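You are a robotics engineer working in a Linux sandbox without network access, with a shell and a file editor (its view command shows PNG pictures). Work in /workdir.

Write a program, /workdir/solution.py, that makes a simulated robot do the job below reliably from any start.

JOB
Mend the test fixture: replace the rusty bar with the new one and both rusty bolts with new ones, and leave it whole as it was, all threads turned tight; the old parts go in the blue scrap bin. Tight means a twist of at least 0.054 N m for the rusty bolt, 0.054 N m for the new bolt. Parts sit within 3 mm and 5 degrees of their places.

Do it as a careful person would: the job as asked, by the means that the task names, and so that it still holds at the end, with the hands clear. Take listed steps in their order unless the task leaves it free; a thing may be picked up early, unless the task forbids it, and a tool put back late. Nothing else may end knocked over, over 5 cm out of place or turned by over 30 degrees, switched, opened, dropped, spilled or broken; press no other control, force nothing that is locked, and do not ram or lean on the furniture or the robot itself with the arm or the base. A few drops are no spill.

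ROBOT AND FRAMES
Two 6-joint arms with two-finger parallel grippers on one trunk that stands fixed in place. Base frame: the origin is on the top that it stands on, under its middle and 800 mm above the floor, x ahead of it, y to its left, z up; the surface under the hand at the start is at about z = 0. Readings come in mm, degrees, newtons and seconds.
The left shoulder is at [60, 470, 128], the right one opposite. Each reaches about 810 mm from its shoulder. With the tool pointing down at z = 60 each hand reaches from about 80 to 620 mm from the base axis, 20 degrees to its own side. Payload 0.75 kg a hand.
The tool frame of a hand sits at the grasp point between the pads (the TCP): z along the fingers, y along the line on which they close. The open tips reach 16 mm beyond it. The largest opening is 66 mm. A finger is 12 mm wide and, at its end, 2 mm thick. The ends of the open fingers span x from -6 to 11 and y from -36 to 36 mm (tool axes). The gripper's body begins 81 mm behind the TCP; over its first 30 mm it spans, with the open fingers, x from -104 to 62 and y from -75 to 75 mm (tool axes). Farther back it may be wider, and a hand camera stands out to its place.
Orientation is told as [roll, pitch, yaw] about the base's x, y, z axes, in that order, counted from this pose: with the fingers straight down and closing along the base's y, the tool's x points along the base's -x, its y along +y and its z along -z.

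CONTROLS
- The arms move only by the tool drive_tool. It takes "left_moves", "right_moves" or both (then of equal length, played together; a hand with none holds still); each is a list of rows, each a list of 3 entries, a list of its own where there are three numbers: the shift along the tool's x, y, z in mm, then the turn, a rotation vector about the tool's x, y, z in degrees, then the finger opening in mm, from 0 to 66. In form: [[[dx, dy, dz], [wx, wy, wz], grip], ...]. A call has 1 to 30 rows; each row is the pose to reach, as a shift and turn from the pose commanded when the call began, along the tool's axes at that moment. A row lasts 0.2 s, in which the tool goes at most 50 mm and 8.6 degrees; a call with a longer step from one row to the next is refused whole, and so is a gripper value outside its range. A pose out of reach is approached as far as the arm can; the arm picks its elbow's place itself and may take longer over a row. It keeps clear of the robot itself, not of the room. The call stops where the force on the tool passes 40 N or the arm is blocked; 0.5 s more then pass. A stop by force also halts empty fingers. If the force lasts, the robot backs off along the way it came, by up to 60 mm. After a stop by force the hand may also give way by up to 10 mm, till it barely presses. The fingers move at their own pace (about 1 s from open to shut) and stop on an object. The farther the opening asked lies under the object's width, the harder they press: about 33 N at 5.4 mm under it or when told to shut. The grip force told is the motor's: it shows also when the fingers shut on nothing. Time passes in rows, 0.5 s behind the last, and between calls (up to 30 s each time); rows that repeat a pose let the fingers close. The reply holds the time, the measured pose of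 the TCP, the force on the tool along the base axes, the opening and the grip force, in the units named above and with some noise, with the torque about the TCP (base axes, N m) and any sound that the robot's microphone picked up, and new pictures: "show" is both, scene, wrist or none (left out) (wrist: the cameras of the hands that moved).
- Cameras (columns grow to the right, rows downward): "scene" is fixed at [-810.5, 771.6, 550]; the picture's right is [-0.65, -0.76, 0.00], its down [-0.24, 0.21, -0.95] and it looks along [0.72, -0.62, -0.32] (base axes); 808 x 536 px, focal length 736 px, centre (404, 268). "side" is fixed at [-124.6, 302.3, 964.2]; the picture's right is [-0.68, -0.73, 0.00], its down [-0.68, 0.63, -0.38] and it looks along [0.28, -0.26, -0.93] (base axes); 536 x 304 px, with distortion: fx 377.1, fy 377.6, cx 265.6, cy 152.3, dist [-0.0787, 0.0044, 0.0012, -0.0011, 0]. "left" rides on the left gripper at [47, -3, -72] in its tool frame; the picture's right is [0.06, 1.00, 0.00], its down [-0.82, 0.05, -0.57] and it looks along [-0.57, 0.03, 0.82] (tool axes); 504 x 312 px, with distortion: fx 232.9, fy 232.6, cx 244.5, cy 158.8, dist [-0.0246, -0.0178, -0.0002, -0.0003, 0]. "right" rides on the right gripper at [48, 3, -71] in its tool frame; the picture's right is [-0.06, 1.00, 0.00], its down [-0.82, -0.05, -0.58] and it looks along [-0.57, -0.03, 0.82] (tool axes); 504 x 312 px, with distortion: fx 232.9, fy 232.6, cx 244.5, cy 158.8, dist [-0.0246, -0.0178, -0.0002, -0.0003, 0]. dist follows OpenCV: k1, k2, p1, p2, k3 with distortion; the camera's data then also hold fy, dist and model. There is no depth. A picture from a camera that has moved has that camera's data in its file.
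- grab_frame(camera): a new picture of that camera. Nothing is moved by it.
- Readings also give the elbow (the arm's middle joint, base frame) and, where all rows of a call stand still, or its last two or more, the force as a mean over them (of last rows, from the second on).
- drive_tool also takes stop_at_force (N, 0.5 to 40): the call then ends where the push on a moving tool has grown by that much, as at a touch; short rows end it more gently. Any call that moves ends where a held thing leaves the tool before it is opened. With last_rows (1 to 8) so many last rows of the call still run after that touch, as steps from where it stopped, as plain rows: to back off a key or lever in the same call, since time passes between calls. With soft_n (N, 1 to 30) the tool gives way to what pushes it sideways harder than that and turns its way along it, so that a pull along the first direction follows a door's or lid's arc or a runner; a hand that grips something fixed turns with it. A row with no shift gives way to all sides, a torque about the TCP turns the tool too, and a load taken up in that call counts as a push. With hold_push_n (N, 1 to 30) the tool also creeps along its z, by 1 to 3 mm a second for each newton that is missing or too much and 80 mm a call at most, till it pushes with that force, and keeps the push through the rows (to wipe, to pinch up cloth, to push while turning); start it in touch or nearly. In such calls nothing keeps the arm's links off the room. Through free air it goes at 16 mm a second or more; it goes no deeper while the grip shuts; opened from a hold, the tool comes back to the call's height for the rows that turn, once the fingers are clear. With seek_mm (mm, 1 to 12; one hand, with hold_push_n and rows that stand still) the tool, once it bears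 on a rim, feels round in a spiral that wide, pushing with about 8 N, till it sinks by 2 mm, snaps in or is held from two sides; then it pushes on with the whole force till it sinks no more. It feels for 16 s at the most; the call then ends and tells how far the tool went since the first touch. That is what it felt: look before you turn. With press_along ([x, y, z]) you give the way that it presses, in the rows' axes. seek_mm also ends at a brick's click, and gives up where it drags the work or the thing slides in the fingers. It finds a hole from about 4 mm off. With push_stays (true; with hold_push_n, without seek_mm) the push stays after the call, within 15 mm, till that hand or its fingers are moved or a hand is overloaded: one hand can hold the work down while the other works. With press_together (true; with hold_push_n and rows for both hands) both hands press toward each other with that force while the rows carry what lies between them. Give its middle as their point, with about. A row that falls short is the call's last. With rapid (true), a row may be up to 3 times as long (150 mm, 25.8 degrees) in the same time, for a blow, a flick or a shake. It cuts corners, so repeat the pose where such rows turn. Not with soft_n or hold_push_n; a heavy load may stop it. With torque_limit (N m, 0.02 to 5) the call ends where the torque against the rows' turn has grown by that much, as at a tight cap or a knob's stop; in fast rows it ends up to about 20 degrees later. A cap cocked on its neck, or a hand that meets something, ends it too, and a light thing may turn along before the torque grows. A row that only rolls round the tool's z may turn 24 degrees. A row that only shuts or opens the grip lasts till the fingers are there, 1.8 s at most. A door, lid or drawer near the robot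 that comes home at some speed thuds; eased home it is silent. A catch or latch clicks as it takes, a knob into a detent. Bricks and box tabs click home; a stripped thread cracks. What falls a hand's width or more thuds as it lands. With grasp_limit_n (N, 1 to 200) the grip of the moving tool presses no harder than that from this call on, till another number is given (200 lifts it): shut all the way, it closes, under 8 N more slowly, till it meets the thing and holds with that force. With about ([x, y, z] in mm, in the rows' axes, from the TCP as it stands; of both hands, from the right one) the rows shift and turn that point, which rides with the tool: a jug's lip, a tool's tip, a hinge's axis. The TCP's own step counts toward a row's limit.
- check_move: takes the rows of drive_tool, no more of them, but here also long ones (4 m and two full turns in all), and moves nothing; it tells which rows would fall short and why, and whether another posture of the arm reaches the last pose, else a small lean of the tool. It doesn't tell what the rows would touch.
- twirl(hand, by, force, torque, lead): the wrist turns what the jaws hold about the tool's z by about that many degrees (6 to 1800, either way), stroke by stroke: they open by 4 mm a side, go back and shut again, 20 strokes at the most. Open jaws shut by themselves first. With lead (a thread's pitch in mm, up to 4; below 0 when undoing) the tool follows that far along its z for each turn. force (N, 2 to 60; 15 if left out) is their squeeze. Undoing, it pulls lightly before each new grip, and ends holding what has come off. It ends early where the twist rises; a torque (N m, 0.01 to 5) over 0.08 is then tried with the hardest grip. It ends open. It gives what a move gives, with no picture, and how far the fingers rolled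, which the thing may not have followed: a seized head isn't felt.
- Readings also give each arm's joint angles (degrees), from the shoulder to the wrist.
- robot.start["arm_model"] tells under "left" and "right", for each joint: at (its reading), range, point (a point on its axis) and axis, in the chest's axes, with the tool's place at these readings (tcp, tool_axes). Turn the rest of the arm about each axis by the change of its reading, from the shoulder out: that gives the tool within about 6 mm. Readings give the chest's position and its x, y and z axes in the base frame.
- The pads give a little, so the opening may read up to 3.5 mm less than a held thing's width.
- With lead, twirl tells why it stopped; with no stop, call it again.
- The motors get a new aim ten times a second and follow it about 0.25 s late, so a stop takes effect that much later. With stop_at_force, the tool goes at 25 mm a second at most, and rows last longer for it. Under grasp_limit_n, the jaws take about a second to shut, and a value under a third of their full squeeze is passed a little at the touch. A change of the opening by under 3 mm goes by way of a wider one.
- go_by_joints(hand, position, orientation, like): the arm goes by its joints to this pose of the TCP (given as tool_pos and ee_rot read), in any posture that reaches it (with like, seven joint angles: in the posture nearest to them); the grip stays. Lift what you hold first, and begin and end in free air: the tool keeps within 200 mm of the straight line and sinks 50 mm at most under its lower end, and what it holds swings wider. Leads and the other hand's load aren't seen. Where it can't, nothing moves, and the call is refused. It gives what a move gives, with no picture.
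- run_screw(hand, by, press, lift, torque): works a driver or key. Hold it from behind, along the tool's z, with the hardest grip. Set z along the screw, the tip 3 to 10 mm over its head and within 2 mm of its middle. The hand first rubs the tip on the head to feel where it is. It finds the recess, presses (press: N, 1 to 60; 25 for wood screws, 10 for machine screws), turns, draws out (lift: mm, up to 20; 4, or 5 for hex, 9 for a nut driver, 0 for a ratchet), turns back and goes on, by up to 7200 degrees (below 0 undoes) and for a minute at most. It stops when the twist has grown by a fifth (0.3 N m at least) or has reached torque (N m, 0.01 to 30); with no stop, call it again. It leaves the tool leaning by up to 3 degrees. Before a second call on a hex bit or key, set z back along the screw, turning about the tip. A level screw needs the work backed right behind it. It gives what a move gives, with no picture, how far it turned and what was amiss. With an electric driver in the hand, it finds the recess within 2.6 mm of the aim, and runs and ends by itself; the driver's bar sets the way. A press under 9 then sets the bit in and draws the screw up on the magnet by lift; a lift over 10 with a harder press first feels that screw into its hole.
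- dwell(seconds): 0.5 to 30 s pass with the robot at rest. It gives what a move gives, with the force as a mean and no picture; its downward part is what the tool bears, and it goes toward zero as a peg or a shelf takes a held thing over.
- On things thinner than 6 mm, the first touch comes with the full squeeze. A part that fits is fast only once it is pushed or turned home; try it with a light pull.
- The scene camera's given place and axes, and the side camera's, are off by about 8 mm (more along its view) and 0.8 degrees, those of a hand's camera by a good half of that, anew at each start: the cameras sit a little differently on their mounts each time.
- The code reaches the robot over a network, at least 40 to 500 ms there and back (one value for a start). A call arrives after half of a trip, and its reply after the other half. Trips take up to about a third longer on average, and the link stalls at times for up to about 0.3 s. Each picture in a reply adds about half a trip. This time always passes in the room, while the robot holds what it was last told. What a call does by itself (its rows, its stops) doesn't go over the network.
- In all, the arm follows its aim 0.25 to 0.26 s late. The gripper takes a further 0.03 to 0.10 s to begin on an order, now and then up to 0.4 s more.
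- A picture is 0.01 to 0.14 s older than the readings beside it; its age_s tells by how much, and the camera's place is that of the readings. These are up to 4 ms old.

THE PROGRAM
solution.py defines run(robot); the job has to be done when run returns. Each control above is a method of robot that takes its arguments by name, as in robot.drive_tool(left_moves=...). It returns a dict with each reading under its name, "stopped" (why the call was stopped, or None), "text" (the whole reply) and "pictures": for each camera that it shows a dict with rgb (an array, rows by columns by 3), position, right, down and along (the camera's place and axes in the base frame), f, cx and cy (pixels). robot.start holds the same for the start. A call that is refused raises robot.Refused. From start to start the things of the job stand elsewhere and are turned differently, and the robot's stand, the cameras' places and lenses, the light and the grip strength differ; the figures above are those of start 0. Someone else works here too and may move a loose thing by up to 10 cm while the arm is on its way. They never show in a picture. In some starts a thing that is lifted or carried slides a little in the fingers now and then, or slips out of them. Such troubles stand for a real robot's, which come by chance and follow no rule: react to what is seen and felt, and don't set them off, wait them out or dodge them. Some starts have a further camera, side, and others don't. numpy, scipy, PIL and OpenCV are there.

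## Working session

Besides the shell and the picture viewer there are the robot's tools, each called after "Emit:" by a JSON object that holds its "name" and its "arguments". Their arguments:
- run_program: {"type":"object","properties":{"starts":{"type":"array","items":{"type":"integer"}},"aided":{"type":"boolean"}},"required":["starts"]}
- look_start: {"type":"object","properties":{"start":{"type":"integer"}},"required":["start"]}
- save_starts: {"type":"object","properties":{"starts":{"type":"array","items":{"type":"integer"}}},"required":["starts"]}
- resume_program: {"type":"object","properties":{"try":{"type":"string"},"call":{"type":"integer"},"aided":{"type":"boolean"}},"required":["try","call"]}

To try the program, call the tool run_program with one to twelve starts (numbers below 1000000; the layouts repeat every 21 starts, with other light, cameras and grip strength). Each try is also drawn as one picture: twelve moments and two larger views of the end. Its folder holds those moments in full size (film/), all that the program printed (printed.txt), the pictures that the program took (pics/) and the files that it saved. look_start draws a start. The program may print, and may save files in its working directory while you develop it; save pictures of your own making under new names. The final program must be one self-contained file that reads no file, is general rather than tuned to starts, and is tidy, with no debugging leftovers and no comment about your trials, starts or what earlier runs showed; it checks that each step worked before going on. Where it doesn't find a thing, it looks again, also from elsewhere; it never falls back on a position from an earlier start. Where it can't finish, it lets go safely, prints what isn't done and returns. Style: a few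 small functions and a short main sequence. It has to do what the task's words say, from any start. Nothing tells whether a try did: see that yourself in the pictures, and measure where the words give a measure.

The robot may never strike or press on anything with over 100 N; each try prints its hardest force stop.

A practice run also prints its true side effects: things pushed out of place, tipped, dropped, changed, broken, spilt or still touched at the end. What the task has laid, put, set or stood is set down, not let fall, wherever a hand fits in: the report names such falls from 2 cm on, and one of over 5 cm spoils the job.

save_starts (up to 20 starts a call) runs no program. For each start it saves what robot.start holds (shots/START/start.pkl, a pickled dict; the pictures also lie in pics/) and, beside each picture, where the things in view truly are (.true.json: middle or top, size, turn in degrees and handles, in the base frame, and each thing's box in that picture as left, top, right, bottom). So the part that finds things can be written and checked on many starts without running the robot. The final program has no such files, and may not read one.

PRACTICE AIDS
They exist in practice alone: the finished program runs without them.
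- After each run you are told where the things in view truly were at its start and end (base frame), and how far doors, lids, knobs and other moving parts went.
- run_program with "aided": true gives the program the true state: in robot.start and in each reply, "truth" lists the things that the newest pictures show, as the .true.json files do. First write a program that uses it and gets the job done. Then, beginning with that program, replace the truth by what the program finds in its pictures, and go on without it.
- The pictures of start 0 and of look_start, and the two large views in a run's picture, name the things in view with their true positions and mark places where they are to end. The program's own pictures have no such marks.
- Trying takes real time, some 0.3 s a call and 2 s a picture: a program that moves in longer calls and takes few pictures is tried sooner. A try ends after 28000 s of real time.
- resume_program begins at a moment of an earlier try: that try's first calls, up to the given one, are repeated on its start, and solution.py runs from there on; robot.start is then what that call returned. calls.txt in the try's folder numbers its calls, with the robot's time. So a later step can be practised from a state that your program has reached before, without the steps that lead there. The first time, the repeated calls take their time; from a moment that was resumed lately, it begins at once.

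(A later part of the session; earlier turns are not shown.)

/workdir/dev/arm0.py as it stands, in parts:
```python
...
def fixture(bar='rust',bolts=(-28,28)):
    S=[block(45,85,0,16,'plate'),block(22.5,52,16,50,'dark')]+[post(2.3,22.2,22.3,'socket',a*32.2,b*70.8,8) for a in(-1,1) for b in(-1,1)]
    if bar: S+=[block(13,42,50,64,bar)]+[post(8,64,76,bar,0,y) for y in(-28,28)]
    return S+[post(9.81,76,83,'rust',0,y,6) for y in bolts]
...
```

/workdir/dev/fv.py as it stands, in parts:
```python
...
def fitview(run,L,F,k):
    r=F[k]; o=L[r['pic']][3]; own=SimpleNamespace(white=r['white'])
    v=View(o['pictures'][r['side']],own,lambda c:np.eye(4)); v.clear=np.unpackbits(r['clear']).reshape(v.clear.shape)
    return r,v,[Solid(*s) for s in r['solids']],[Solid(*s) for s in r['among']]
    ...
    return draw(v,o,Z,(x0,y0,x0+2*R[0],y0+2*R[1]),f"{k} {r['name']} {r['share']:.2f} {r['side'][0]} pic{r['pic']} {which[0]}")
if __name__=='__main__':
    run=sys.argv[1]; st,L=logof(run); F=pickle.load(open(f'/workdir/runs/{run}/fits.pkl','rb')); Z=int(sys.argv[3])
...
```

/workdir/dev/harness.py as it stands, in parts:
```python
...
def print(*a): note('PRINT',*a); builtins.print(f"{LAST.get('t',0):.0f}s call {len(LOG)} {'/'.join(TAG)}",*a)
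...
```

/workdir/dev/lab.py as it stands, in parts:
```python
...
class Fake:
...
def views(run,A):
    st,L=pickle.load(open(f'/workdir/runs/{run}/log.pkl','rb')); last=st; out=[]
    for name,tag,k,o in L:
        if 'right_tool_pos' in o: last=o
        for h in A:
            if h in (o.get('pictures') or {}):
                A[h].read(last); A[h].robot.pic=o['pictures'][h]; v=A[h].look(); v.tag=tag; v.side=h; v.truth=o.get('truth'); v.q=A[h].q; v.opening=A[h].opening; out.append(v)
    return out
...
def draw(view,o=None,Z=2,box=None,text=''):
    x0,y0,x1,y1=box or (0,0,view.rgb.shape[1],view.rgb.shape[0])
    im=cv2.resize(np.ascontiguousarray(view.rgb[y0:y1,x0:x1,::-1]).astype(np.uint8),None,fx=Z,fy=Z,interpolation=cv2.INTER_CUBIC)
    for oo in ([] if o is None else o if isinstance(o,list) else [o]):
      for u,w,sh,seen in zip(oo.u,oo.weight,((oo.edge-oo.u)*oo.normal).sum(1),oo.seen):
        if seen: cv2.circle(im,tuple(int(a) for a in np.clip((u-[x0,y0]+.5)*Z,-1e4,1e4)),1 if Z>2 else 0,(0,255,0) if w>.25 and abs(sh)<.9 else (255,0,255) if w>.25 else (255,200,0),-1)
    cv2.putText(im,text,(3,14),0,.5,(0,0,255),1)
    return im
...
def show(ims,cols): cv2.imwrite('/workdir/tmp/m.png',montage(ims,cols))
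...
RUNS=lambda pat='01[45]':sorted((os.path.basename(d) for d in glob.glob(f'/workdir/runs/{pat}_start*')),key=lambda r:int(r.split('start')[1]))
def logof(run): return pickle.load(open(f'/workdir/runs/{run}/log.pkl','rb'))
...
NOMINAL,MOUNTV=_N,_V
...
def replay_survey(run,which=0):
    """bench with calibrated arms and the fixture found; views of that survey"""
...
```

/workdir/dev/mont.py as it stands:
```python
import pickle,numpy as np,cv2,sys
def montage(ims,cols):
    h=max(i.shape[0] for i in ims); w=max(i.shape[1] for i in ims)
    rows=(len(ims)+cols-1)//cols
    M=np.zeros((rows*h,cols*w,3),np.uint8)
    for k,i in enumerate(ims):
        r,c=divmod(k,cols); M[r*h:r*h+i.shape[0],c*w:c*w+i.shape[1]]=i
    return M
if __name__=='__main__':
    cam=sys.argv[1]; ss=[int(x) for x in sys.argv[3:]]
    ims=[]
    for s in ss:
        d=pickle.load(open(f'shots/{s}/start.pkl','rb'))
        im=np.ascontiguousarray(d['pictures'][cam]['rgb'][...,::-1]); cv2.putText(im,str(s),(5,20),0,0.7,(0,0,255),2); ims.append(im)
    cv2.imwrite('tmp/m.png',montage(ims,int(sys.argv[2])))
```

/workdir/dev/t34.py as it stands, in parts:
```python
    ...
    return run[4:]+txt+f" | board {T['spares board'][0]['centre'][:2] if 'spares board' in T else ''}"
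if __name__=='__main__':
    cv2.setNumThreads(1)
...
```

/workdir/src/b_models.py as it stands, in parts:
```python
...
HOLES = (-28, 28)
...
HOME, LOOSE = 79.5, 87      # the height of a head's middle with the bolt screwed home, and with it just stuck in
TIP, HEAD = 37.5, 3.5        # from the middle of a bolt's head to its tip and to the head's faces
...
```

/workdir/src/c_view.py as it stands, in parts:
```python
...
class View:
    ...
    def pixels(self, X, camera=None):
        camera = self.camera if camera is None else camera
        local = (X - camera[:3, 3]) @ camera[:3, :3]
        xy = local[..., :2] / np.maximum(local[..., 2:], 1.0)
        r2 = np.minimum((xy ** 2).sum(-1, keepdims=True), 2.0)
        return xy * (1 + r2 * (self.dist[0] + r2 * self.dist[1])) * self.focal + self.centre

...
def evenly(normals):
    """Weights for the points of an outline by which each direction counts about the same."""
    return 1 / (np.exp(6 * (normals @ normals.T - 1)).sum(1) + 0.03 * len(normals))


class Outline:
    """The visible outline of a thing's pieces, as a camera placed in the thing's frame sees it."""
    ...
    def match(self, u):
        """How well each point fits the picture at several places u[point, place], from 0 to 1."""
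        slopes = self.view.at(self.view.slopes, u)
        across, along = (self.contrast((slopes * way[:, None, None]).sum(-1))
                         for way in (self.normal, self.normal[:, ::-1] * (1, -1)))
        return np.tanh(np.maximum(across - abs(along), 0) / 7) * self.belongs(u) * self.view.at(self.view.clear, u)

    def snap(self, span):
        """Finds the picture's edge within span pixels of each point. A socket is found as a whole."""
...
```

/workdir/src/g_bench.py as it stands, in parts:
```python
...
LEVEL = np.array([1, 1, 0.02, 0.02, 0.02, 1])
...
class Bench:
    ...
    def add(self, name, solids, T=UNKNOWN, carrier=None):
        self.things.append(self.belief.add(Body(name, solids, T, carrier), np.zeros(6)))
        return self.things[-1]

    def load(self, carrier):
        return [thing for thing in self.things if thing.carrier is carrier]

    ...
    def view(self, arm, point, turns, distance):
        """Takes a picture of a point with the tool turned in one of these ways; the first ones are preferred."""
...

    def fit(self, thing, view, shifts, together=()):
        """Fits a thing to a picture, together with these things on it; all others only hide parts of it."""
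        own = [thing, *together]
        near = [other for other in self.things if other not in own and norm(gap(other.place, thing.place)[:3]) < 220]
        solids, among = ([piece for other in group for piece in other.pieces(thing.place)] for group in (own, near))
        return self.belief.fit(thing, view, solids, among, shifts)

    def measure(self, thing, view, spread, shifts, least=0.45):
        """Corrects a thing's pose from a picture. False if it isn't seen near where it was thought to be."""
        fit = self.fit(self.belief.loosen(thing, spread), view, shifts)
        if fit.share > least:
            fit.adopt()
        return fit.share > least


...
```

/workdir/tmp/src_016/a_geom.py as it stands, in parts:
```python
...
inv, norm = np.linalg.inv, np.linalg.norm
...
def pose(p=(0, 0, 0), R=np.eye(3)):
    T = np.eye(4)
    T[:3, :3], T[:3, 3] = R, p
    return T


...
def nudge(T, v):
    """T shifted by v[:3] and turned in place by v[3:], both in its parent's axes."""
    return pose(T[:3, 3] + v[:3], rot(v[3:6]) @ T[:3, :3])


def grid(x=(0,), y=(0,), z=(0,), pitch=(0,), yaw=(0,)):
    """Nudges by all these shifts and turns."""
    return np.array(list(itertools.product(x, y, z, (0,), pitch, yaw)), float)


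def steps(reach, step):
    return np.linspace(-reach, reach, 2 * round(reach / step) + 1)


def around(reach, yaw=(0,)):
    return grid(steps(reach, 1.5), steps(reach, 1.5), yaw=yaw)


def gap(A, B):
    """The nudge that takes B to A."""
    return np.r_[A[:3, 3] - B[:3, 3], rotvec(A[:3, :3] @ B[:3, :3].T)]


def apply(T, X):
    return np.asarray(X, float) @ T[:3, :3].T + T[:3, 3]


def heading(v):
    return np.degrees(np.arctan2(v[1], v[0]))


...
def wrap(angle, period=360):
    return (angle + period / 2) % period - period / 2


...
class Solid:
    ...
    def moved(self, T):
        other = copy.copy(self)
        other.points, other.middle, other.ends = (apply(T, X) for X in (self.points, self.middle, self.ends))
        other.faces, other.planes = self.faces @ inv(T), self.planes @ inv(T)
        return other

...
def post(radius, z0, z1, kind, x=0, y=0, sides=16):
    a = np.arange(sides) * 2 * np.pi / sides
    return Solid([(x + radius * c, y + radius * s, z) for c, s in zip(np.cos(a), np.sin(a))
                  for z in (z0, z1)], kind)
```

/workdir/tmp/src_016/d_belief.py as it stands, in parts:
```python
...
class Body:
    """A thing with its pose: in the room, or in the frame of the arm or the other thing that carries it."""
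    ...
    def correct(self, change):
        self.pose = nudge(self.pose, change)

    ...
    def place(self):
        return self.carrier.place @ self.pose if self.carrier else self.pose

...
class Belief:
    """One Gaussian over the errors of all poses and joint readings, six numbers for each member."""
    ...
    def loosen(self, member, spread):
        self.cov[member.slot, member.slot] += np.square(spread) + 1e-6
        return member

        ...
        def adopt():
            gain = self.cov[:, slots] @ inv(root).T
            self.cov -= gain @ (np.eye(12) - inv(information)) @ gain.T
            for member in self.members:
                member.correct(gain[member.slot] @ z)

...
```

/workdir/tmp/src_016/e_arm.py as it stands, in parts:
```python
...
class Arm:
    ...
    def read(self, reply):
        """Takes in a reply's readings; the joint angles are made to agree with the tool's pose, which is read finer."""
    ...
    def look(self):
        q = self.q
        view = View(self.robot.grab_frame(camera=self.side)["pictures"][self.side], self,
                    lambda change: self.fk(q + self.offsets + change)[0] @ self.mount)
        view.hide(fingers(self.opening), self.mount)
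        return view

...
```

View /workdir/tmp/m.png

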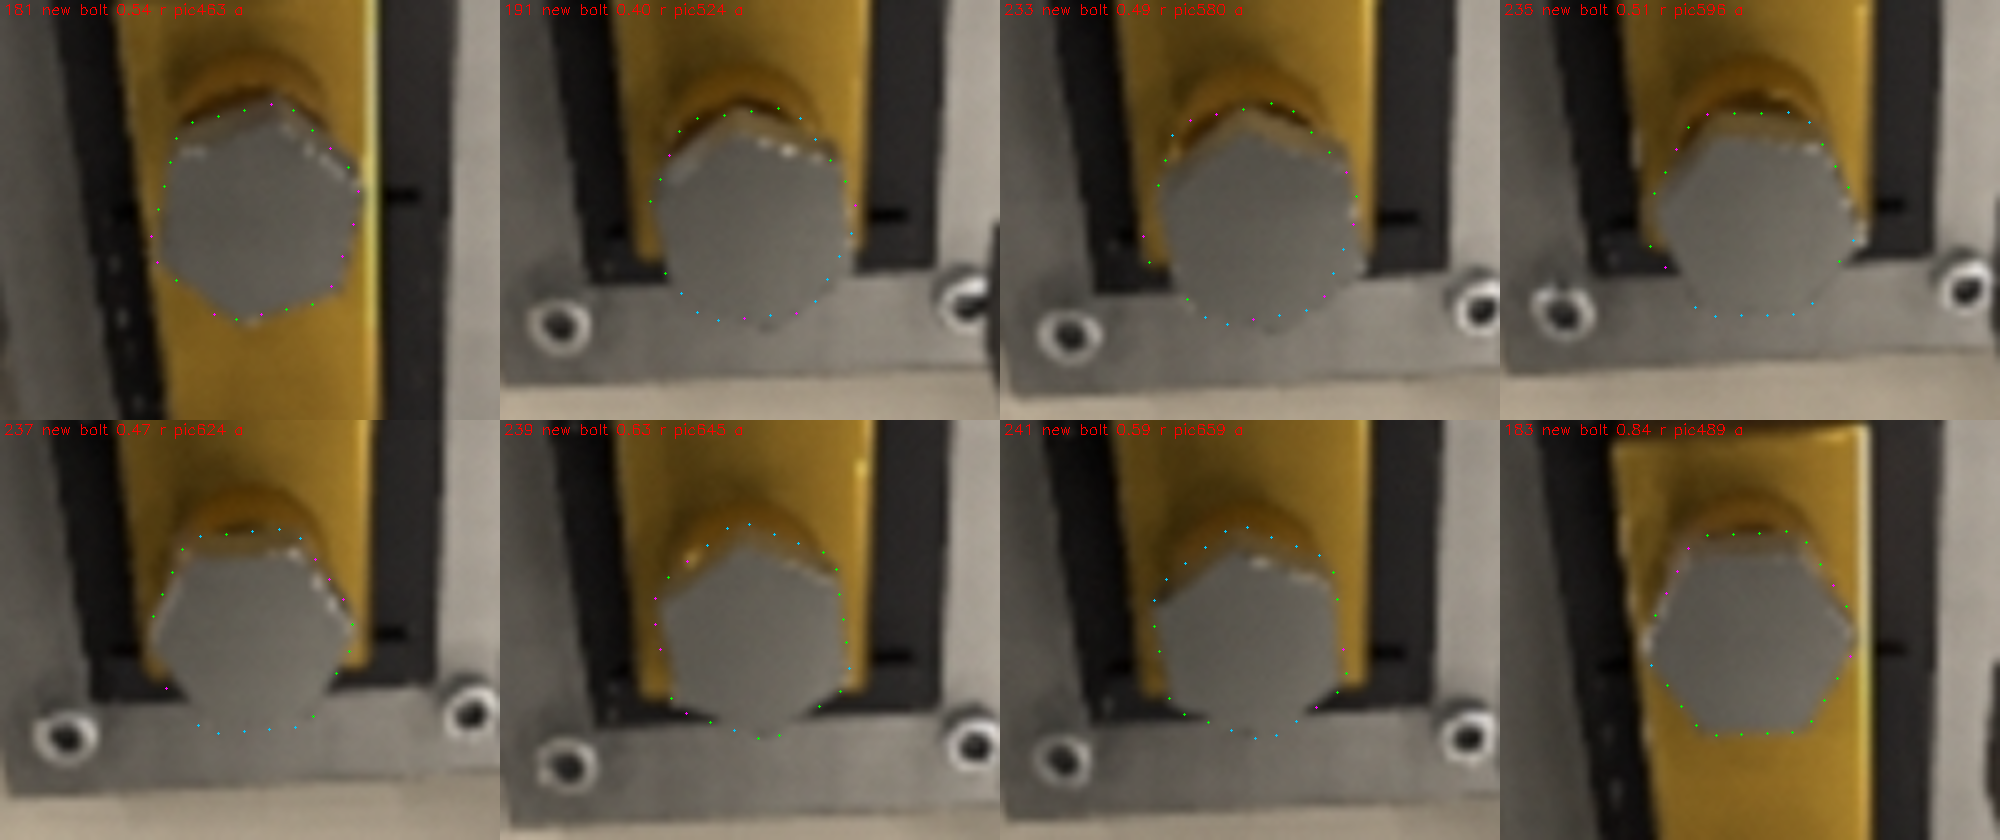

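```bash
cd /workdir && cat >> dev/fv.py <<'EOF'
def refit(run,L,F,k,solids,spread,shifts,among=None,cam='before'):
    r,v,S,A=fitview(run,L,F,k); B=Belief(); own=Body('arm',[],np.eye(4),None); own.white=r['white']; B.add(own,np.zeros(6))
    v.owner=own; v.place=lambda c:r[cam]; t=B.add(Body('t',[],np.eye(4),None),spread)
    f=B.fit(t,v,solids or S,A if among is None else among,shifts); return f,v,inv(f.pose)@r[cam],A
EOF
python - <<'EOF'
s=open('/workdir/dev/fv.py').read()
a=s.index("if __name__"); b=s.index("def refit")
open('/workdir/dev/fv.py','w').write(s[:a]+s[b:]+s[a:b])
EOF
cat > dev/t36.py <<'EOF'
from fv import *
run='016_start17'; st,L=logof(run); F=pickle.load(open(f'/workdir/runs/{run}/fits.pkl','rb')); ims=[]
top=[post(9.81,HEAD-.1,HEAD,'steel',sides=6)]
for k,r in enumerate(F):
    if r['name']=='new bolt' and 'view_head' in r['tag']:
        f,v,cam,A=refit(run,L,F,k,top,[.3,.3,4,.3,.3,20],grid(z=steps(6,.75),yaw=steps(30,7.5)))
        tr=min(L[r['pic']][3]['truth'],key=lambda t:99 if t['name']!='new bolt' else abs(t['centre'][1]-(-99 if k<190 else -43)))
        print(k,f'{r["share"]:.2f} -> {f.share:.2f}',(f.pose[:3,3]+(0,0,83.25)).round(1),round(heading(f.pose[:3,0])),'T',tr['foot_top_z'][1]-3.5,wrap(tr['yaw']+30,60))
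        o=Outline(top,v,cam,A).snap(2); c=o.u.mean(0).round().astype(int); ims.append(draw(v,o,5,(c[0]-35,c[1]-35,c[0]+35,c[1]+35),str(k)))
show(ims,5)
EOF
cd dev; python t36.py; awk '$1>1225 && $1<1250' ../runs/016_start17/out.txt | cut -c1-200 | grep -v fit2
```

```text
181 0.54 -> 0.63 [-0.9 -0.1 83.8] 14 T 87.5 17.0
183 0.84 -> 0.73 [-0.2 -0.4 80.9] 1 T 82.5 0.0
185 0.88 -> 0.73 [ 0.1 -0.5 78. ] 0 T 79.5 -1.0
187 0.92 -> 0.85 [ 0.  -0.5 77.8] 1 T 79.5 -1.0
191 0.40 -> 0.32 [-0.6 -0.2 87.4] -10 T 87.5 -22.0
233 0.49 -> 0.37 [-0.3  0.1 84.4] -16 T 87.5 -22.0
235 0.51 -> 0.45 [ 0.2 -0.  87. ] -9 T 86.5 -10.0
237 0.47 -> 0.38 [-0.4 -0.2 83. ] 3 T 81.5 1.0
239 0.63 -> 0.81 [-0.7  0.4 79.6] -26 T 79.5 -25.0
241 0.59 -> 0.72 [ 0.1  0.4 80.7] -24 T 79.5 -25.0
243 0.67 -> 0.79 [ 0.3  0.4 80.2] -26 T 79.5 -25.0
245 0.65 -> 0.65 [ 0.   0.3 79.7] -26 T 79.5 -25.0
1225.3  581     poor233 new bolt 0.49/24/1.4
1233.9  586     settle 3 [-0.   1.1  0.  -0.1 -0.1 -0.1]
1237.9  588     stroke 6 [-1.2  1.1 -1. ] [18.3, 18.2] [ 1.  6. -0.] -0.03
1245.8  591   ! ['stroke'] ['stopped in row 9 (right hand): the torque grew by the amount asked; the commanded pose is now the measured one']
1245.8  591     stroke 3 [-4.7  2.  -0.9] [18.0, 16.5] [ 0.  2. -0.] 0.03
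1248.4  593     go [ 0.6  1.9  4.3  0.8 -0.  -0. ] F [0.4 6.4 1.2] Tz 0.02 op 30.2
1248.4  593 > view_head right new bolt
```

```bash
cd /workdir && grep -h "  ! " runs/016_start1[4-7]/out.txt | cut -c14-200 | sed 's/row [0-9]*/row N/' | sort | uniq -c | sort -rn | head -20; python - <<'EOF'
import pickle
st,L=pickle.load(open('/workdir/runs/016_start14/log.pkl','rb'))
for i,l in enumerate(L[:45]):
    if 26<=i: o=l[3]; print(i,l[0],l[1][-20:],o.get('right_tool_pos'),o.get('right_ee_rot'),o.get('right_opening'),o.get('right_contact_force'),o.get('stopped'))
EOF
```

```text
      5  ! ['stroke'] ['stopped in row N (right hand): the torque grew by the amount asked; the commanded pose is now the measured one']
      2  ! ['wrench'] ['stopped in row N (right hand): the torque grew by the amount asked; the commanded pose is now the measured one']
      1  ! ['stroke'] ['stopped in row N (right hand): the held thing left the tool; the commanded pose is now the measured one']
      1  ! ['set_down'] ['stopped in row N (left hand): the force on the tool passed its limit at 47 N (the readings are from after the stop); the commanded pose is now the mea']
      1  ! ['set_down'] ["left hand out of reach, approached as far as the arm can: row N (row 4: the arm would meet the robot's body; short by 14.0 mm and 0.0 degrees)"]
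26 drive_tool scrap/unscrew/wrench [115.5, -92.0, 95.3] [4.3, 3.3, 53.1] 30.1 [0.9, 3.2, 0.1] None
27 drive_tool scrap/unscrew/wrench [117.1, -92.6, 95.6] [4.0, 3.3, 53.1] 15.8 [-0.2, 0.4, 0.2] None
28 drive_tool scrap/unscrew/wrench [109.1, -92.7, 95.6] [5.2, -1.8, 112.8] 15.8 [-1.7, -4.0, -0.6] None
29 drive_tool scrap/unscrew/wrench [110.5, -92.7, 95.6] [5.2, -1.8, 112.9] 29.8 [-0.5, 0.2, -0.5] None
30 drive_tool scrap/unscrew/stroke [112.8, -92.2, 95.4] [-4.9, 1.8, -67.2] 29.8 [0.4, 0.4, 1.3] None
31 drive_tool scrap/unscrew/stroke [112.5, -94.2, 94.4] [-4.9, 1.8, -67.2] 29.8 [0.4, 2.1, 0.3] None
32 drive_tool scrap/unscrew/stroke [112.4, -94.6, 94.5] [-4.9, 1.7, -67.2] 29.8 [1.0, 3.3, -1.5] None
33 drive_tool scrap/unscrew/stroke [113.1, -95.1, 94.4] [-5.0, 1.7, -67.2] 29.8 [0.3, 1.9, -2.5] None
34 drive_tool scrap/unscrew/stroke [109.7, -95.0, 94.5] [-5.2, 1.7, -67.0] 16.2 [-1.2, 0.6, -0.3] None
35 drive_tool scrap/unscrew/stroke [100.1, -94.9, 95.0] [2.1, 5.9, 26.3] 0.0 [-0.4, -2.3, -0.2] stopped in row 7 (right hand): the held thing left the tool; the commanded pose is now the measured one
36 drive_tool withdraw [100.0, -94.9, 95.0] [2.1, 5.9, 26.3] 0.0 [0.2, -2.6, 0.4] None
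37 drive_tool withdraw [92.8, -92.7, 95.2] [2.6, 6.0, 27.0] 29.6 [-2.4, 1.0, 0.1] None
38 drive_tool withdraw [96.8, -94.4, 167.7] [3.5, 5.8, 27.1] 30.0 [-1.5, -3.0, -2.1] None
39 drive_tool survey [144.5, -313.5, 236.8] [3.0, 5.1, -4.3] 30.0 [-1.2, -1.6, -1.9] None
40 drive_tool survey [144.5, -313.5, 237.0] [3.0, 5.1, -4.3] 30.0 [-1.4, -0.7, -0.7] None
41 grab_frame survey None None None None None
42 drive_tool survey [144.6, -313.5, 237.1] [3.0, 5.1, -4.3] 30.0 [-0.7, -0.3, -1.5] None
43 grab_frame survey None None None None None
44 drive_tool survey [144.6, -313.5, 237.1] [3.0, 5.1, -4.3] 30.0 [0.2, -0.2, -1.1] None
```

```bash
cd /workdir && head -75 runs/016_start14/out.txt | cut -c1-180 | grep -v "stroke\|> " ; cd dev; python - <<'EOF'
from fv import *
for s in (14,15,16,17):
    F=pickle.load(open(f'/workdir/runs/016_start{s}/fits.pkl','rb')); print(s,[(k,r['side'],round(r['share'],2),round(r['surprise'],1),gap(r['after'],r['before']).round(1), gap(r['after'],nudge(NOMINAL[r['side']],MOUNTV[s,r['side']])).round(1)) for k,r in enumerate(F) if r['name']=='fingers'])
EOF
python fv.py 016_start14 3 2 20,21,22
```

```text
  14.9   11     fixture 0.59 0.74 0.85* 0.35 0.86 0.73* 0.69* 0.61* 0.61* at [138.1 -64.1  -0. ] 2 0.0 T([120.0, -70.0, 27.0], -90.0, 0) [-0.8 -0.8  1.3 -3.5 -0.6  1.2]
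  37.1   22     fixture 0.78 0.34 0.84* 0.32 0.84 0.64* 0.60* 0.57* 0.43 at [123.2 -68.2   0. ] 0 0.0 T([120.0, -70.0, 27.0], -90.0, 0) [ 1.4 -0.9  1.6 -5.6 -2.2 -3.5]
  37.1   22     located scrap bin at [ 107.  -257.5   -2. ] -80 0.0 T([104.0, -259.0, 38.0], -82.0, 0)
  37.1   22     located new bar at [200. 218.  13.] 160 0.0 T([199.0, 214.0, 13.0], -111.0, 0)
  37.1   22     located new bolt at [134.  237.5  35.5] 30 0.0 T([132.0, 233.0, 20.0], -118.0, 0)
  37.1   22     located new bolt at [204.5 248.   33.5] -15 0.0 T([132.0, 233.0, 20.0], -118.0, 0)
  69.0   24     fit20 test fixture 0.79/142/1.4 d [ 0.6 -1.  -0.2] at [123.  -68.6  -0. ] -0 0.0 T([120.0, -70.0, 27.0], -90.0, 0)
  69.0   24     fit21 rusty bar 0.80/77/1.0 d [ 0.1 -1.2 -0.8] at [122.8 -70.1  63. ] -0 0.0 rel [-0.2 -1.5 63. ] [ 0. -0. -0.] T([120.0, -70.0, 63.0], -90.0, 0)
  71.0   26     fit22 test fixture 0.66/196/1.6 d [ 0.3 -0.2 -0.3] at [123.1 -69.1  -0. ] -0 0.0 T([120.0, -70.0, 27.0], -90.0, 0)
  73.4   27     settle 1 [-0.3 -0.3  0.1  0.1  0.   0.1]
  78.6   29     go [-2.6 -0.7  0.2 -0.1  0.1 -0. ] F [-1.7 -4.  -0.6] Tz -0.09 op 15.8
  79.6   30 < wrench 
  86.3   34     settle 3 [-0.7  0.2 -0.7 -0.2  0.  -0. ]
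  89.5   36 PRINT Trouble: stopped in row 7 (right hand): the held thing left the tool; the commanded pose is now the measured one.
  93.7   39     go [ 5.3 -1.2  4.5  0.8 -0.1 -1.2] F [-1.5 -3.  -2.1] Tz 0.01 op 30.0
 108.5   50     fixture 0.69 0.52 0.70* 0.39 0.69 0.69* 0.64* 0.67* 0.59* at [123.  -70.1  -0. ] -0 0.0 T([120.0, -70.0, 27.0], -90.0, 0) [ 1.  -1.2  0.9 -4.  -0.4  1.1]
 129.0   61     fixture 0.75* 0.39 0.71 0.41 0.62* 0.78 0.71* 0.57* 0.58* at [127.6 -71.8  -0. ] 0 0.0 T([120.0, -70.0, 27.0], -90.0, 0) [ 1.3 -0.9  0.3 -6.4 -0.3 -3.6]
 129.0   61     located scrap bin at [ 110. -265.    0.] -80 0.0 T([104.0, -259.0, 38.0], -82.0, 0)
 129.0   61     located new bar at [206. 218.  13.] 160 0.0 T([199.0, 214.0, 13.0], -111.0, 0)
 129.0   61     located new bolt at [138.5 237.5  35.5] 37 0.0 T([132.0, 233.0, 20.0], -118.0, 0)
 129.0   61     located new bolt at [ 167.  -202.    39.5] 30 0.0 T([52.0, 106.0, 28.0], -94.0, 0)
 156.7   63     fit41 test fixture 0.83/152/4.5 d [-0.2  1.7 -3.1] at [127.5 -72.    0. ] -0 0.0 T([120.0, -70.0, 27.0], -90.0, 0)
 156.7   63     fit42 rusty bar 0.76/65/0.8 d [0.2 0.8 0.5] at [127.2 -72.5  63. ] -0 0.0 rel [-0.3 -0.5 63. ] [ 0.   0.  -0.5] T([120.0, -70.0, 63.0], -90.0, 0)
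 158.6   65     fit43 test fixture 0.76/205/4.3 d [ 1.2  0.1 -2.3] at [126.8 -72.9   0. ] 0 0.0 T([120.0, -70.0, 27.0], -90.0, 0)
 161.1   66     settle 1 [ 0.   0.1  0.4 -0.1 -0.1  0. ]
 165.3   68     go [-1.9  0.4  0.6 -0.1 -0.1 -0. ] F [-1.6  1.6  0.5] Tz 0.0 op 16.0
 166.3   69 < wrench 
 170.3   71     settle 1 [-0.3  1.1  0.1 -0.1  0.  -0.2]
 186.0   79     settle 2 [-0.4 -0.   0.8  0.1  0.1 -0.1]
 193.7   83     settle 1 [-0.2 -0.3 -0.7 -0.2  0.  -0. ]
 214.6   93     settle 1 [ 0.5 -0.2 -0.1  0.  -0.1 -0.8]
 238.3  105     settle 3 [ 0.3  1.3  0.6  0.2 -0.1 -0.1]
 252.4  112     settle 1 [-0.2 -0.   0.4 -0.1  0.1  0.3]
 255.9  114     go [-0.5  0.8  1.2  0.1 -0.1  0.3] F [0.4 3.8 0.8] Tz 0.0 op 16.2
 255.9  114 < comes_out True
 259.8  116     go [ 0.8  0.1  0.1  0.1 -0.   0.1] F [ 1.1  3.7 -0.1] Tz 0.04 op 16.0
 262.6  118     fit44 scrap bin 0.56/102/1.0 d [-3.5 -2.  -0.9] at [ 111.4 -267.    -0. ] -82 0.0 T([104.0, -259.0, 38.0], -82.0, 0)
 262.6  118     fit45 rusty bolt 0.73/21/2.8 d [-0.1 -2.6  3.2] at [ 230.7 -270.5  184.2] 90 2.4 rel [ 4.3 -0.1 15.2] -1.9 T([227.0, -264.0, 172.0], -120.0, 2)
 272.7  120     go [-0.2 -0.7  0.3  0.1  0.1 -0. ] F [ 0.   0.7 -0.6] Tz 0.03 op 16.0
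 274.5  121     go [ 0.3 -0.7  0.8 -0.1 -0.1 -0. ] F [ 0.4 -1.5 -0.3] Tz -0.01 op 16.0
 277.1  123     go [ 0.2 -0.1  0.5  0.2 -0.  -0.2] F [ 0.   2.3 -1.2] Tz 0.02 op 22.8
 285.7  127     fit46 test fixture 0.83/150/0.8 d [-0.3  0.3  0. ] at [126.6 -72.9   0. ] -0 0.0 T([120.0, -70.0, 27.0], -90.0, 0)
 285.7  127     fit47 rusty bar 0.89/103/0.4 d [-0.2 -0.1 -0.1] at [126.5 -73.5  63. ] -0 0.0 rel [-0.1 -0.7 63. ] [ 0.  -0.  -0.1] T([120.0, -70.0, 63.0], -90.0, 0)
14 [(0, 'left', np.float64(0.95), np.float64(0.5), array([-0.6, -1.5, -0.6, -0.1,  0. , -0.2]), array([ 0.3, -5.2,  2.6, -1.2,  0.1, -2.9])), (10, 'right', np.float64(0.95), np.float64(2.1), array([-2.6,  2.8,  4.6,  0.6,  0.2,  0.5]), array([ 0. ,  0. , -0.1, -0. ,  0.1, -0. ]))]
15 [(0, 'left', np.float64(0.95), np.float64(3.2), array([ 4.8, -9.1, -7. , -0.5, -0. , -0.2]), array([ -0.6, -11.4,   6.3,  -2.5,   0.3,  -5.9])), (10, 'right', np.float64(0.93), np.float64(2.3), array([-5.8, -0.5,  6.9, -0.3,  0.2,  0. ]), array([-0.1, -0.1,  0.4, -0.1,  0.1, -0.1]))]
16 [(0, 'left', np.float64(0.93), np.float64(2.4), array([ 0.7,  6.8, -5.6, -0.3,  0.2, -0.1]), array([0.1, 0.9, 0.2, 0.3, 0.1, 0.4])), (10, 'right', np.float64(0.95), np.float64(2.7), array([ 8.3,  2.3, -4.7, -0.3,  0.3,  0.2]), array([-0.4, -0.4,  0.3, -0.1,  0.3, -0.2]))]
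17 [(0, 'left', np.float64(0.95), np.float64(2.0), array([ 5.8, -1.5, -5.3, -0.2,  0. , -0.1]), array([-0. , -0.4,  0.4, -0.1,  0.1, -0.2])), (10, 'right', np.float64(0.93), np.float64(2.6), array([-4.2,  0.9,  6.6,  0.6, -0.2,  0.6]), array([-0.1, -0. ,  0.2, -0. ,  0.2, -0. ]))]
```

```bash
cd /workdir/dev; python fv.py 016_start14 4 3 20,22,41,43 b
```

```text
(no output)
```

View /workdir/tmp/m.png

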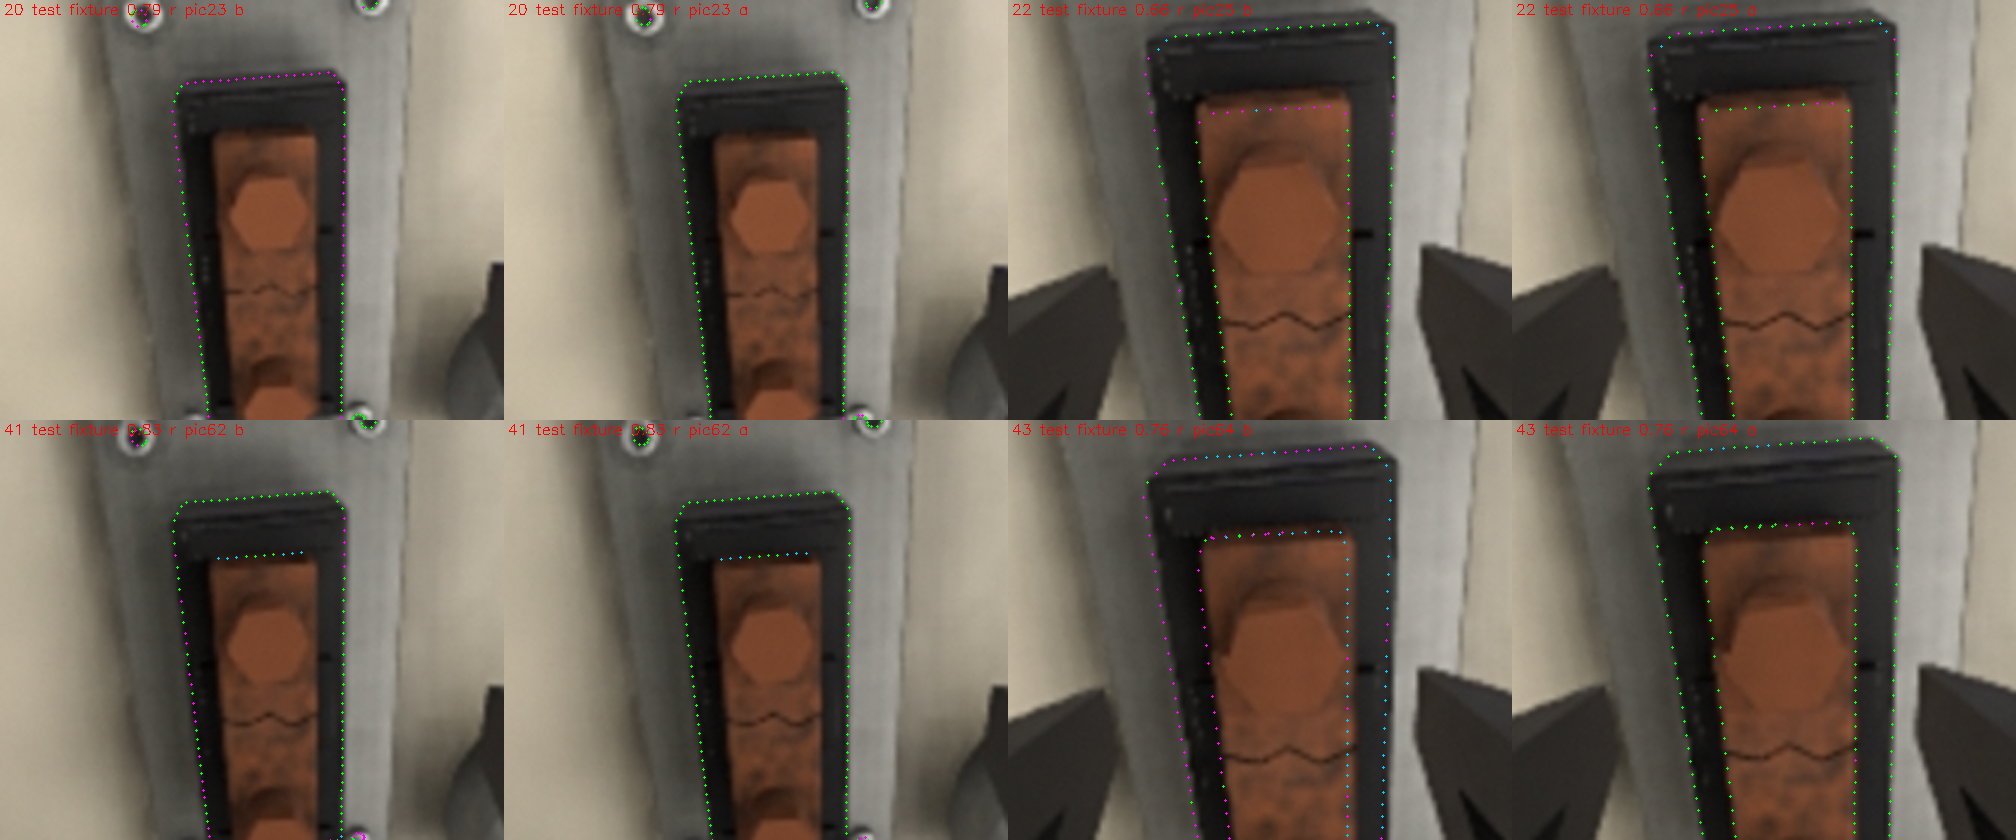

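```bash
cd /workdir && cat > dev/t37.py <<'EOF'
from lab import *
from multiprocessing import Pool
import lab
def grid3(r,zs): return grid(steps(r,1.5),steps(r,1.5),zs)
def play(run,variant):
    b,V=replay_survey(run); st,L=logof(run); A=b.right; out=[]; first=V[-1].index+1; contacts=[]; bolt=0
    A.read([l[3] for l in L[:first] if 'right_tool_pos' in l[3]][-1]); shares=[]
    for i,(name,tag,k,o) in enumerate(L[first:],first):
        if 'pick' in tag: break
        if 'right_moves' in k:
            q=A.q; A.read(o); moved=A.q-q
            if abs(moved[:5]).max()>1: b.belief.loosen(A,(np.sqrt(abs(moved))*.02+[.01,.03,.03,.08,.08,.08])*variant.get('noise',1))
            if tag.endswith('wrench') and A.opening<20:
                h=min((apply(b.fixture.place,(0,y,HOME)) for y in HOLES),key=lambda p:norm(p-A.place[:3,3])); n=A.place[:3,1]
                contacts.append((n[:2],n@(apply(A.place,(0,0,13.5))-h)))
                if len(contacts)==2: out.append(f"{np.linalg.solve([c[0] for c in contacts],[c[1] for c in contacts]).round(1)}{np.round(shares,2)}"); contacts=[]; shares=[]
        if name=='grab_frame' and k['camera']=='right' and tag.split('/')[-1] in variant['views']:
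            A.robot.pic=o['pictures']['right']; v=A.look()
            together=b.bars if variant.get('together') or tag.endswith('view_head') else []
            b.belief.loosen(b.fixture,np.array([1,1,0,0,0,1])*variant.get('spread',.4))
            f=b.fit(b.fixture,v,grid3(3,variant.get('z',(0,))),together); f.adopt(); shares.append(f.share)
            if variant.get('bar') and tag.endswith('inspect'): b.measure(b.old_bar,v,1.5*LEVEL,around(4.5))
    return run[4:]+' '+' '.join(out)
both=('inspect','view_head')
VARS={'old':dict(views=both,bar=1),'nominal bar':dict(views=both,together=1),'z':dict(views=both,together=1,z=steps(3,1.5)),'inspect only':dict(views=('inspect',),together=1,z=steps(3,1.5)),
 'noise2':dict(views=both,together=1,z=steps(3,1.5),noise=2.5,spread=1),'inspect noise2':dict(views=('inspect',),together=1,z=steps(3,1.5),noise=2.5,spread=1)}
if __name__=='__main__':
    cv2.setNumThreads(1)
    with Pool(2) as p:
        for n,v in VARS.items(): print(n); print('\n'.join(p.starmap(play,[(r,v) for r in RUNS('016')],1)))
EOF
cd dev && export OMP_NUM_THREADS=1 OPENBLAS_NUM_THREADS=1; time python t37.py
```

```text
old
start14 [-1.  -3.5][0.87 0.7 ] [-0.7 -3.7][0.79 0.59] [-0.5 -1.7][0.85 0.71]
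start15 [-1.  0.][0.85 0.83] [-0.4  0.9][0.82 0.74]
start16 [-0.4 -0.5][0.9  0.88] [0.1 0.9][0.81 0.82]
start17 [-0.8  0.1][0.87 0.74] [-0.9  0.9][0.86 0.69]
nominal bar
start14 [-0.7 -2.4][0.82 0.67] [-0.3 -0.8][0.74 0.72] [-0.4  0.2][0.8  0.76]
start15 [-0.8  0.6][0.83 0.78] [-0.4  1.6][0.79 0.82]
start16 [-0.2 -0.3][0.85 0.78] [0.2 1.3][0.82 0.82]
start17 [-0.4  0.2][0.82 0.73] [0.  1.2][0.8  0.75]
z
start14 [-0.7 -2.4][0.82 0.67] [-0.4 -0.8][0.75 0.72] [-0.4  0.2][0.8  0.73]
start15 [-0.8  0.6][0.83 0.78] [-0.4  1.5][0.79 0.81]
start16 [-0.2 -0.3][0.85 0.78] [0.2 1.4][0.82 0.81]
start17 [-0.4  0.2][0.82 0.73] [0.  1.2][0.8  0.75]
inspect only
start14 [-1.5 -2.9][0.82] [-1.3 -2.7][0.72] [-0.9 -2. ][0.81]
start15 [-1.3 -0.4][0.83] [-0.9  0.2][0.79]
start16 [-0.7 -0.7][0.85] [-0.5 -0.1][0.81]
start17 [-1.4 -0.3][0.82] [-1.1 -0.2][0.81]
noise2
start14 [-0.5 -2.3][0.84 0.66] [-0.1  0.3][0.76 0.74] [-0.4  1.4][0.82 0.81]
start15 [-0.6  0.8][0.83 0.81] [-0.5  1.9][0.79 0.85]
start16 [-0.  0.][0.86 0.79] [0.2 1.8][0.8  0.85]
start17 [-0.2  0.4][0.81 0.75] [0.6 1.6][0.81 0.79]
inspect noise2
start14 [-1.2 -2.7][0.84] [-0.8 -1.1][0.77] [-0.8 -0.7][0.8]
start15 [-1.2 -0.3][0.83] [-0.9  0.5][0.79]
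start16 [-0.7 -0.5][0.86] [-0.4  0.1][0.81]
start17 [-1.2 -0.3][0.81] [-0.5  0. ][0.8]
real	0m18.941s
user	0m28.267s
sys	0m1.919s
```

```bash
cd /workdir && cat > dev/t38.py <<'EOF'
import lab
from lab import *
from multiprocessing import Pool
P=dict(n=60,grow=0)
def fit(self, thing, view, solids, among, shifts):
    outline = Outline(solids, view, thing.camera(view, shifts.mean(0)), among)
    places = np.stack([view.pixels(outline.X, thing.camera(view, shift)) for shift in shifts], 1)
    shift = shifts[(outline.match(places).sum(0) * (1 - 0.004 * norm(shifts - shifts.mean(0), axis=1))).argmax()]
    slots = np.r_[thing.slot, view.owner.slot]
    root = np.linalg.cholesky(self.cov[np.ix_(slots, slots)])
    z = np.linalg.solve(root, np.r_[shift, np.zeros(6)])
    def camera(z): return thing.camera(view, *np.split(root @ z, 2))
    for span in (5, 3, 2, 2):
        outline = Outline(solids, view, camera(z), among).snap(span)
        trust = min(1.0, P['n'] / max(1, outline.weight.sum())) / (0.2 * span) ** 2
        for _ in range(3):
            misfit = outline.misfit(camera(z))
            J = np.array([outline.misfit(camera(z + 1e-3 * e)) - misfit for e in np.eye(12)]) / 1e-3
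            w=trust / (1 + (misfit * 4 / span) ** 2); weighted = J * w
            if P['grow']:
                g=outline.weight; weighted=weighted-np.outer(weighted@g,g*w)/(g@(g*w)+P['grow']**-2)
            information = weighted @ J.T + np.eye(12)
            z = z - np.linalg.solve(information, weighted @ misfit + z)
    def adopt():
        gain = self.cov[:, slots] @ inv(root).T
        self.cov -= gain @ (np.eye(12) - inv(information)) @ gain.T
        for member in self.members: member.correct(gain[member.slot] @ z)
    good = (outline.weight > 0.25) & (abs(outline.misfit(camera(z))) < 0.9 * outline.weight)
    counts = evenly(outline.normal) * outline.seen
    return SimpleNamespace(share=counts @ good / (counts.sum() + 0.2), length=outline.seen.sum(), adopt=adopt,pose=nudge(thing.pose, root[:6] @ z), surprise=norm(z))
Belief.fit=fit
def play(run,variant):
    P.update(n=variant.get('n',60),grow=variant.get('grow',0))
    st,L=logof(run); cal=pickle.load(open(f'/workdir/tmp/sv_{run}.pkl','rb')); b=Bench(Fake(st)); out=[]; contacts=[]; shares=[]; V=[]
    for A,x in zip(b.arms,cal[0]): A.mount,A.white=x[:2]
    def ff(views):
        if len(V)==5 and not out: b.belief.loosen(b.fixture,[100,100,0,0,0,30])
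        P0=b.fixture.pose; g=np.r_[gap(cal[1],P0)[:5]*(1,1,0,0,0),heading(cal[1][:3,0])-heading(P0[:3,0])]
        fits=[(b.fit(b.fixture,v,g+grid(steps(21,1.5),steps(12,1.5),yaw=(-4,0,4)),b.bars),v) for v in views[-2:]]
        f,first=max(fits,key=lambda p:p[0].share*min(p[0].length,150)); f.adopt(); s=[f.share]
        for v in views[::-1]:
            if v is not first:
                f=b.fit(b.fixture,v,around(3),b.bars); s.append(f.share)
                if f.share>.5: f.adopt()
        if views[0].owner is b.right: out.append(f'S{np.mean(s):.2f}')
    for i,(name,tag,k,o) in enumerate(L):
        if 'pick' in tag or (tag=='survey' and len(V)==10): break
        for A in b.arms:
          if A.side+'_moves' in k:
            q=A.q; A.read(o); moved=A.q-q
            if abs(moved[:5]).max()>1 and tag!='survey': b.belief.loosen(A,(np.sqrt(abs(moved))*.02+[.01,.03,.03,.08,.08,.08])*variant.get('noise',1))
            if tag.endswith('wrench') and A.opening<20:
                h=min((apply(b.fixture.place,(0,y,HOME)) for y in HOLES),key=lambda p:norm(p-A.place[:3,3])); n=A.place[:3,1]
                contacts.append((n[:2],n@(apply(A.place,(0,0,13.5))-h)))
                if len(contacts)==2: out.append(f"{np.linalg.solve([c[0] for c in contacts],[c[1] for c in contacts]).round(1)}{np.round(shares,2)}"); contacts=[]; shares=[]
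          if name=='grab_frame' and k['camera']==A.side:
            A.robot.pic=o['pictures'][A.side]; v=A.look()
            if tag=='survey':
                V.append(v)
                if len(V)%5==0: b.belief.loosen(A,np.array([.2,.2,.2,.4,.4,.4])*variant.get('noise',1)); ff(V[-5:])
            elif tag.split('/')[-1] in('inspect','view_head'):
                b.belief.loosen(b.fixture,np.array([1,1,0,0,0,1])*variant.get('spread',.4))
                f=b.fit(b.fixture,v,grid(steps(3,1.5),steps(3,1.5),steps(3,1.5)),b.bars); f.adopt(); shares.append(f.share)
    return run[4:]+' '+' '.join(out)+f' {b.right.offsets.round(1)}'
VARS=[dict(),dict(n=15),dict(n=5),dict(grow=.4),dict(n=15,grow=.4),dict(n=15,grow=.4,noise=2,spread=.7)]
if __name__=='__main__':
    cv2.setNumThreads(1)
    with Pool(2) as p:
        for v in VARS: print(v); print('\n'.join(p.starmap(play,[(r,v) for r in RUNS('016')],1)))
EOF
cd dev && export OMP_NUM_THREADS=1 OPENBLAS_NUM_THREADS=1; time python t38.py
```

```text
{}
start14 S0.57 [ 1.  -2.9][0.76 0.6 ] [ 0.8  0.1  0.1 -4.  -0.6 -3.7]
start15 S0.79 [-0.8  0.5][0.82 0.78] [-0.4  1.5][0.79 0.82] [-0.6 -0.3  0.3  2.6 -1.4  1.5]
start16 S0.74 [-0.2 -0.3][0.84 0.78] [0.2 1.4][0.8  0.82] [ 0.3 -0.7  0.6 -1.4 -0.1  0.4]
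start17 S0.74 [0.1 1.1][0.83 0.76] [0.3 1.8][0.81 0.79] [-1.4 -1.2  1.4  0.   0.   1.3]
{'n': 15}
start14 S0.57 [ 0.2 -4.9][0.76 0.65] [ 1.1 -0.4  0.8 -4.8 -1.6 -3.6]
start15 S0.80 [-0.8  0.4][0.84 0.78] [-0.4  1.2][0.78 0.81] [-0.6 -0.4  0.4  2.7 -1.5  1.5]
start16 S0.72 [-0.  -0.3][0.86 0.78] [0.2 0.8][0.79 0.79] [ 0.2 -0.8  0.7 -1.3 -0.1  0.4]
start17 S0.75 [-0.   1.2][0.84 0.77] [0.  1.7][0.79 0.79] [-0.6 -1.1  1.2 -0.2  0.1  1.3]
{'n': 5}
start14 S0.47 [-0.  -5.1][0.67 0.61] [ 0.9 -0.4  0.7 -4.9 -1.7 -3.8]
start15 S0.81 [-0.7  0.5][0.86 0.77] [-0.3  1.1][0.79 0.81] [-0.4 -0.5  0.6  2.7 -1.4  1.6]
start16 S0.67 [ 0.3 -0.5][0.83 0.77] [0.4 0.3][0.8  0.72] [ 0.2 -0.8  0.7 -1.1 -0.1  0.4]
start17 S0.77 [-0.1  1.1][0.83 0.78] [-0.1  1.4][0.81 0.81] [-0.1 -1.   1.  -0.2  0.1  1.2]
{'grow': 0.4}
start14 S0.58 [ 0.9 -4.1][0.79 0.56] [ 0.9 -0.2  0.1 -4.1 -0.4 -3.7]
start15 S0.80 [-0.8  0.3][0.87 0.76] [-0.4  1.4][0.87 0.83] [-0.6 -0.4  0.3  2.6 -1.3  1.6]
start16 S0.73 [-0.1 -0.6][0.87 0.85] [0.1 0.9][0.83 0.73] [ 0.3 -1.   0.8 -1.4 -0.1  0.4]
start17 S0.74 [0.1 1. ][0.87 0.78] [0.3 1.9][0.81 0.73] [-0.9 -1.4  1.5  0.   0.3  1.4]
{'n': 15, 'grow': 0.4}
start14 S0.57 [ 0.6 -4.5][0.72 0.56] [ 0.9 -0.3  0.3 -4.5 -0.7 -3.8]
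start15 S0.80 [-0.8  0.2][0.88 0.76] [-0.4  1.1][0.83 0.82] [-0.5 -0.5  0.4  2.6 -1.4  1.5]
start16 S0.72 [-0.  -0.5][0.85 0.79] [0.2 0.7][0.83 0.75] [ 0.3 -1.   0.8 -1.3 -0.1  0.4]
start17 S0.76 [-0.  1.][0.83 0.77] [0.  1.6][0.81 0.7 ] [-0.3 -1.2  1.2 -0.2  0.3  1.3]
{'n': 15, 'grow': 0.4, 'noise': 2, 'spread': 0.7}
start14 S0.58 [ 0.7 -4.3][0.78 0.59] [ 0.8 -0.3  0.3 -4.3 -0.7 -3.8]
start15 S0.80 [-0.9  0.3][0.87 0.75] [-0.5  1.4][0.82 0.82] [-0.5 -0.3  0.3  2.6 -1.4  1.5]
start16 S0.72 [-0.1 -0.5][0.86 0.81] [0.2 1. ][0.82 0.78] [ 0.3 -0.9  0.7 -1.4 -0.1  0.4]
start17 S0.77 [-0.  1.][0.85 0.77] [0.2 1.9][0.82 0.74] [-0.3 -1.1  1.2 -0.   0.3  1.3]
real	1m6.860s
user	2m5.048s
sys	0m1.265s
```

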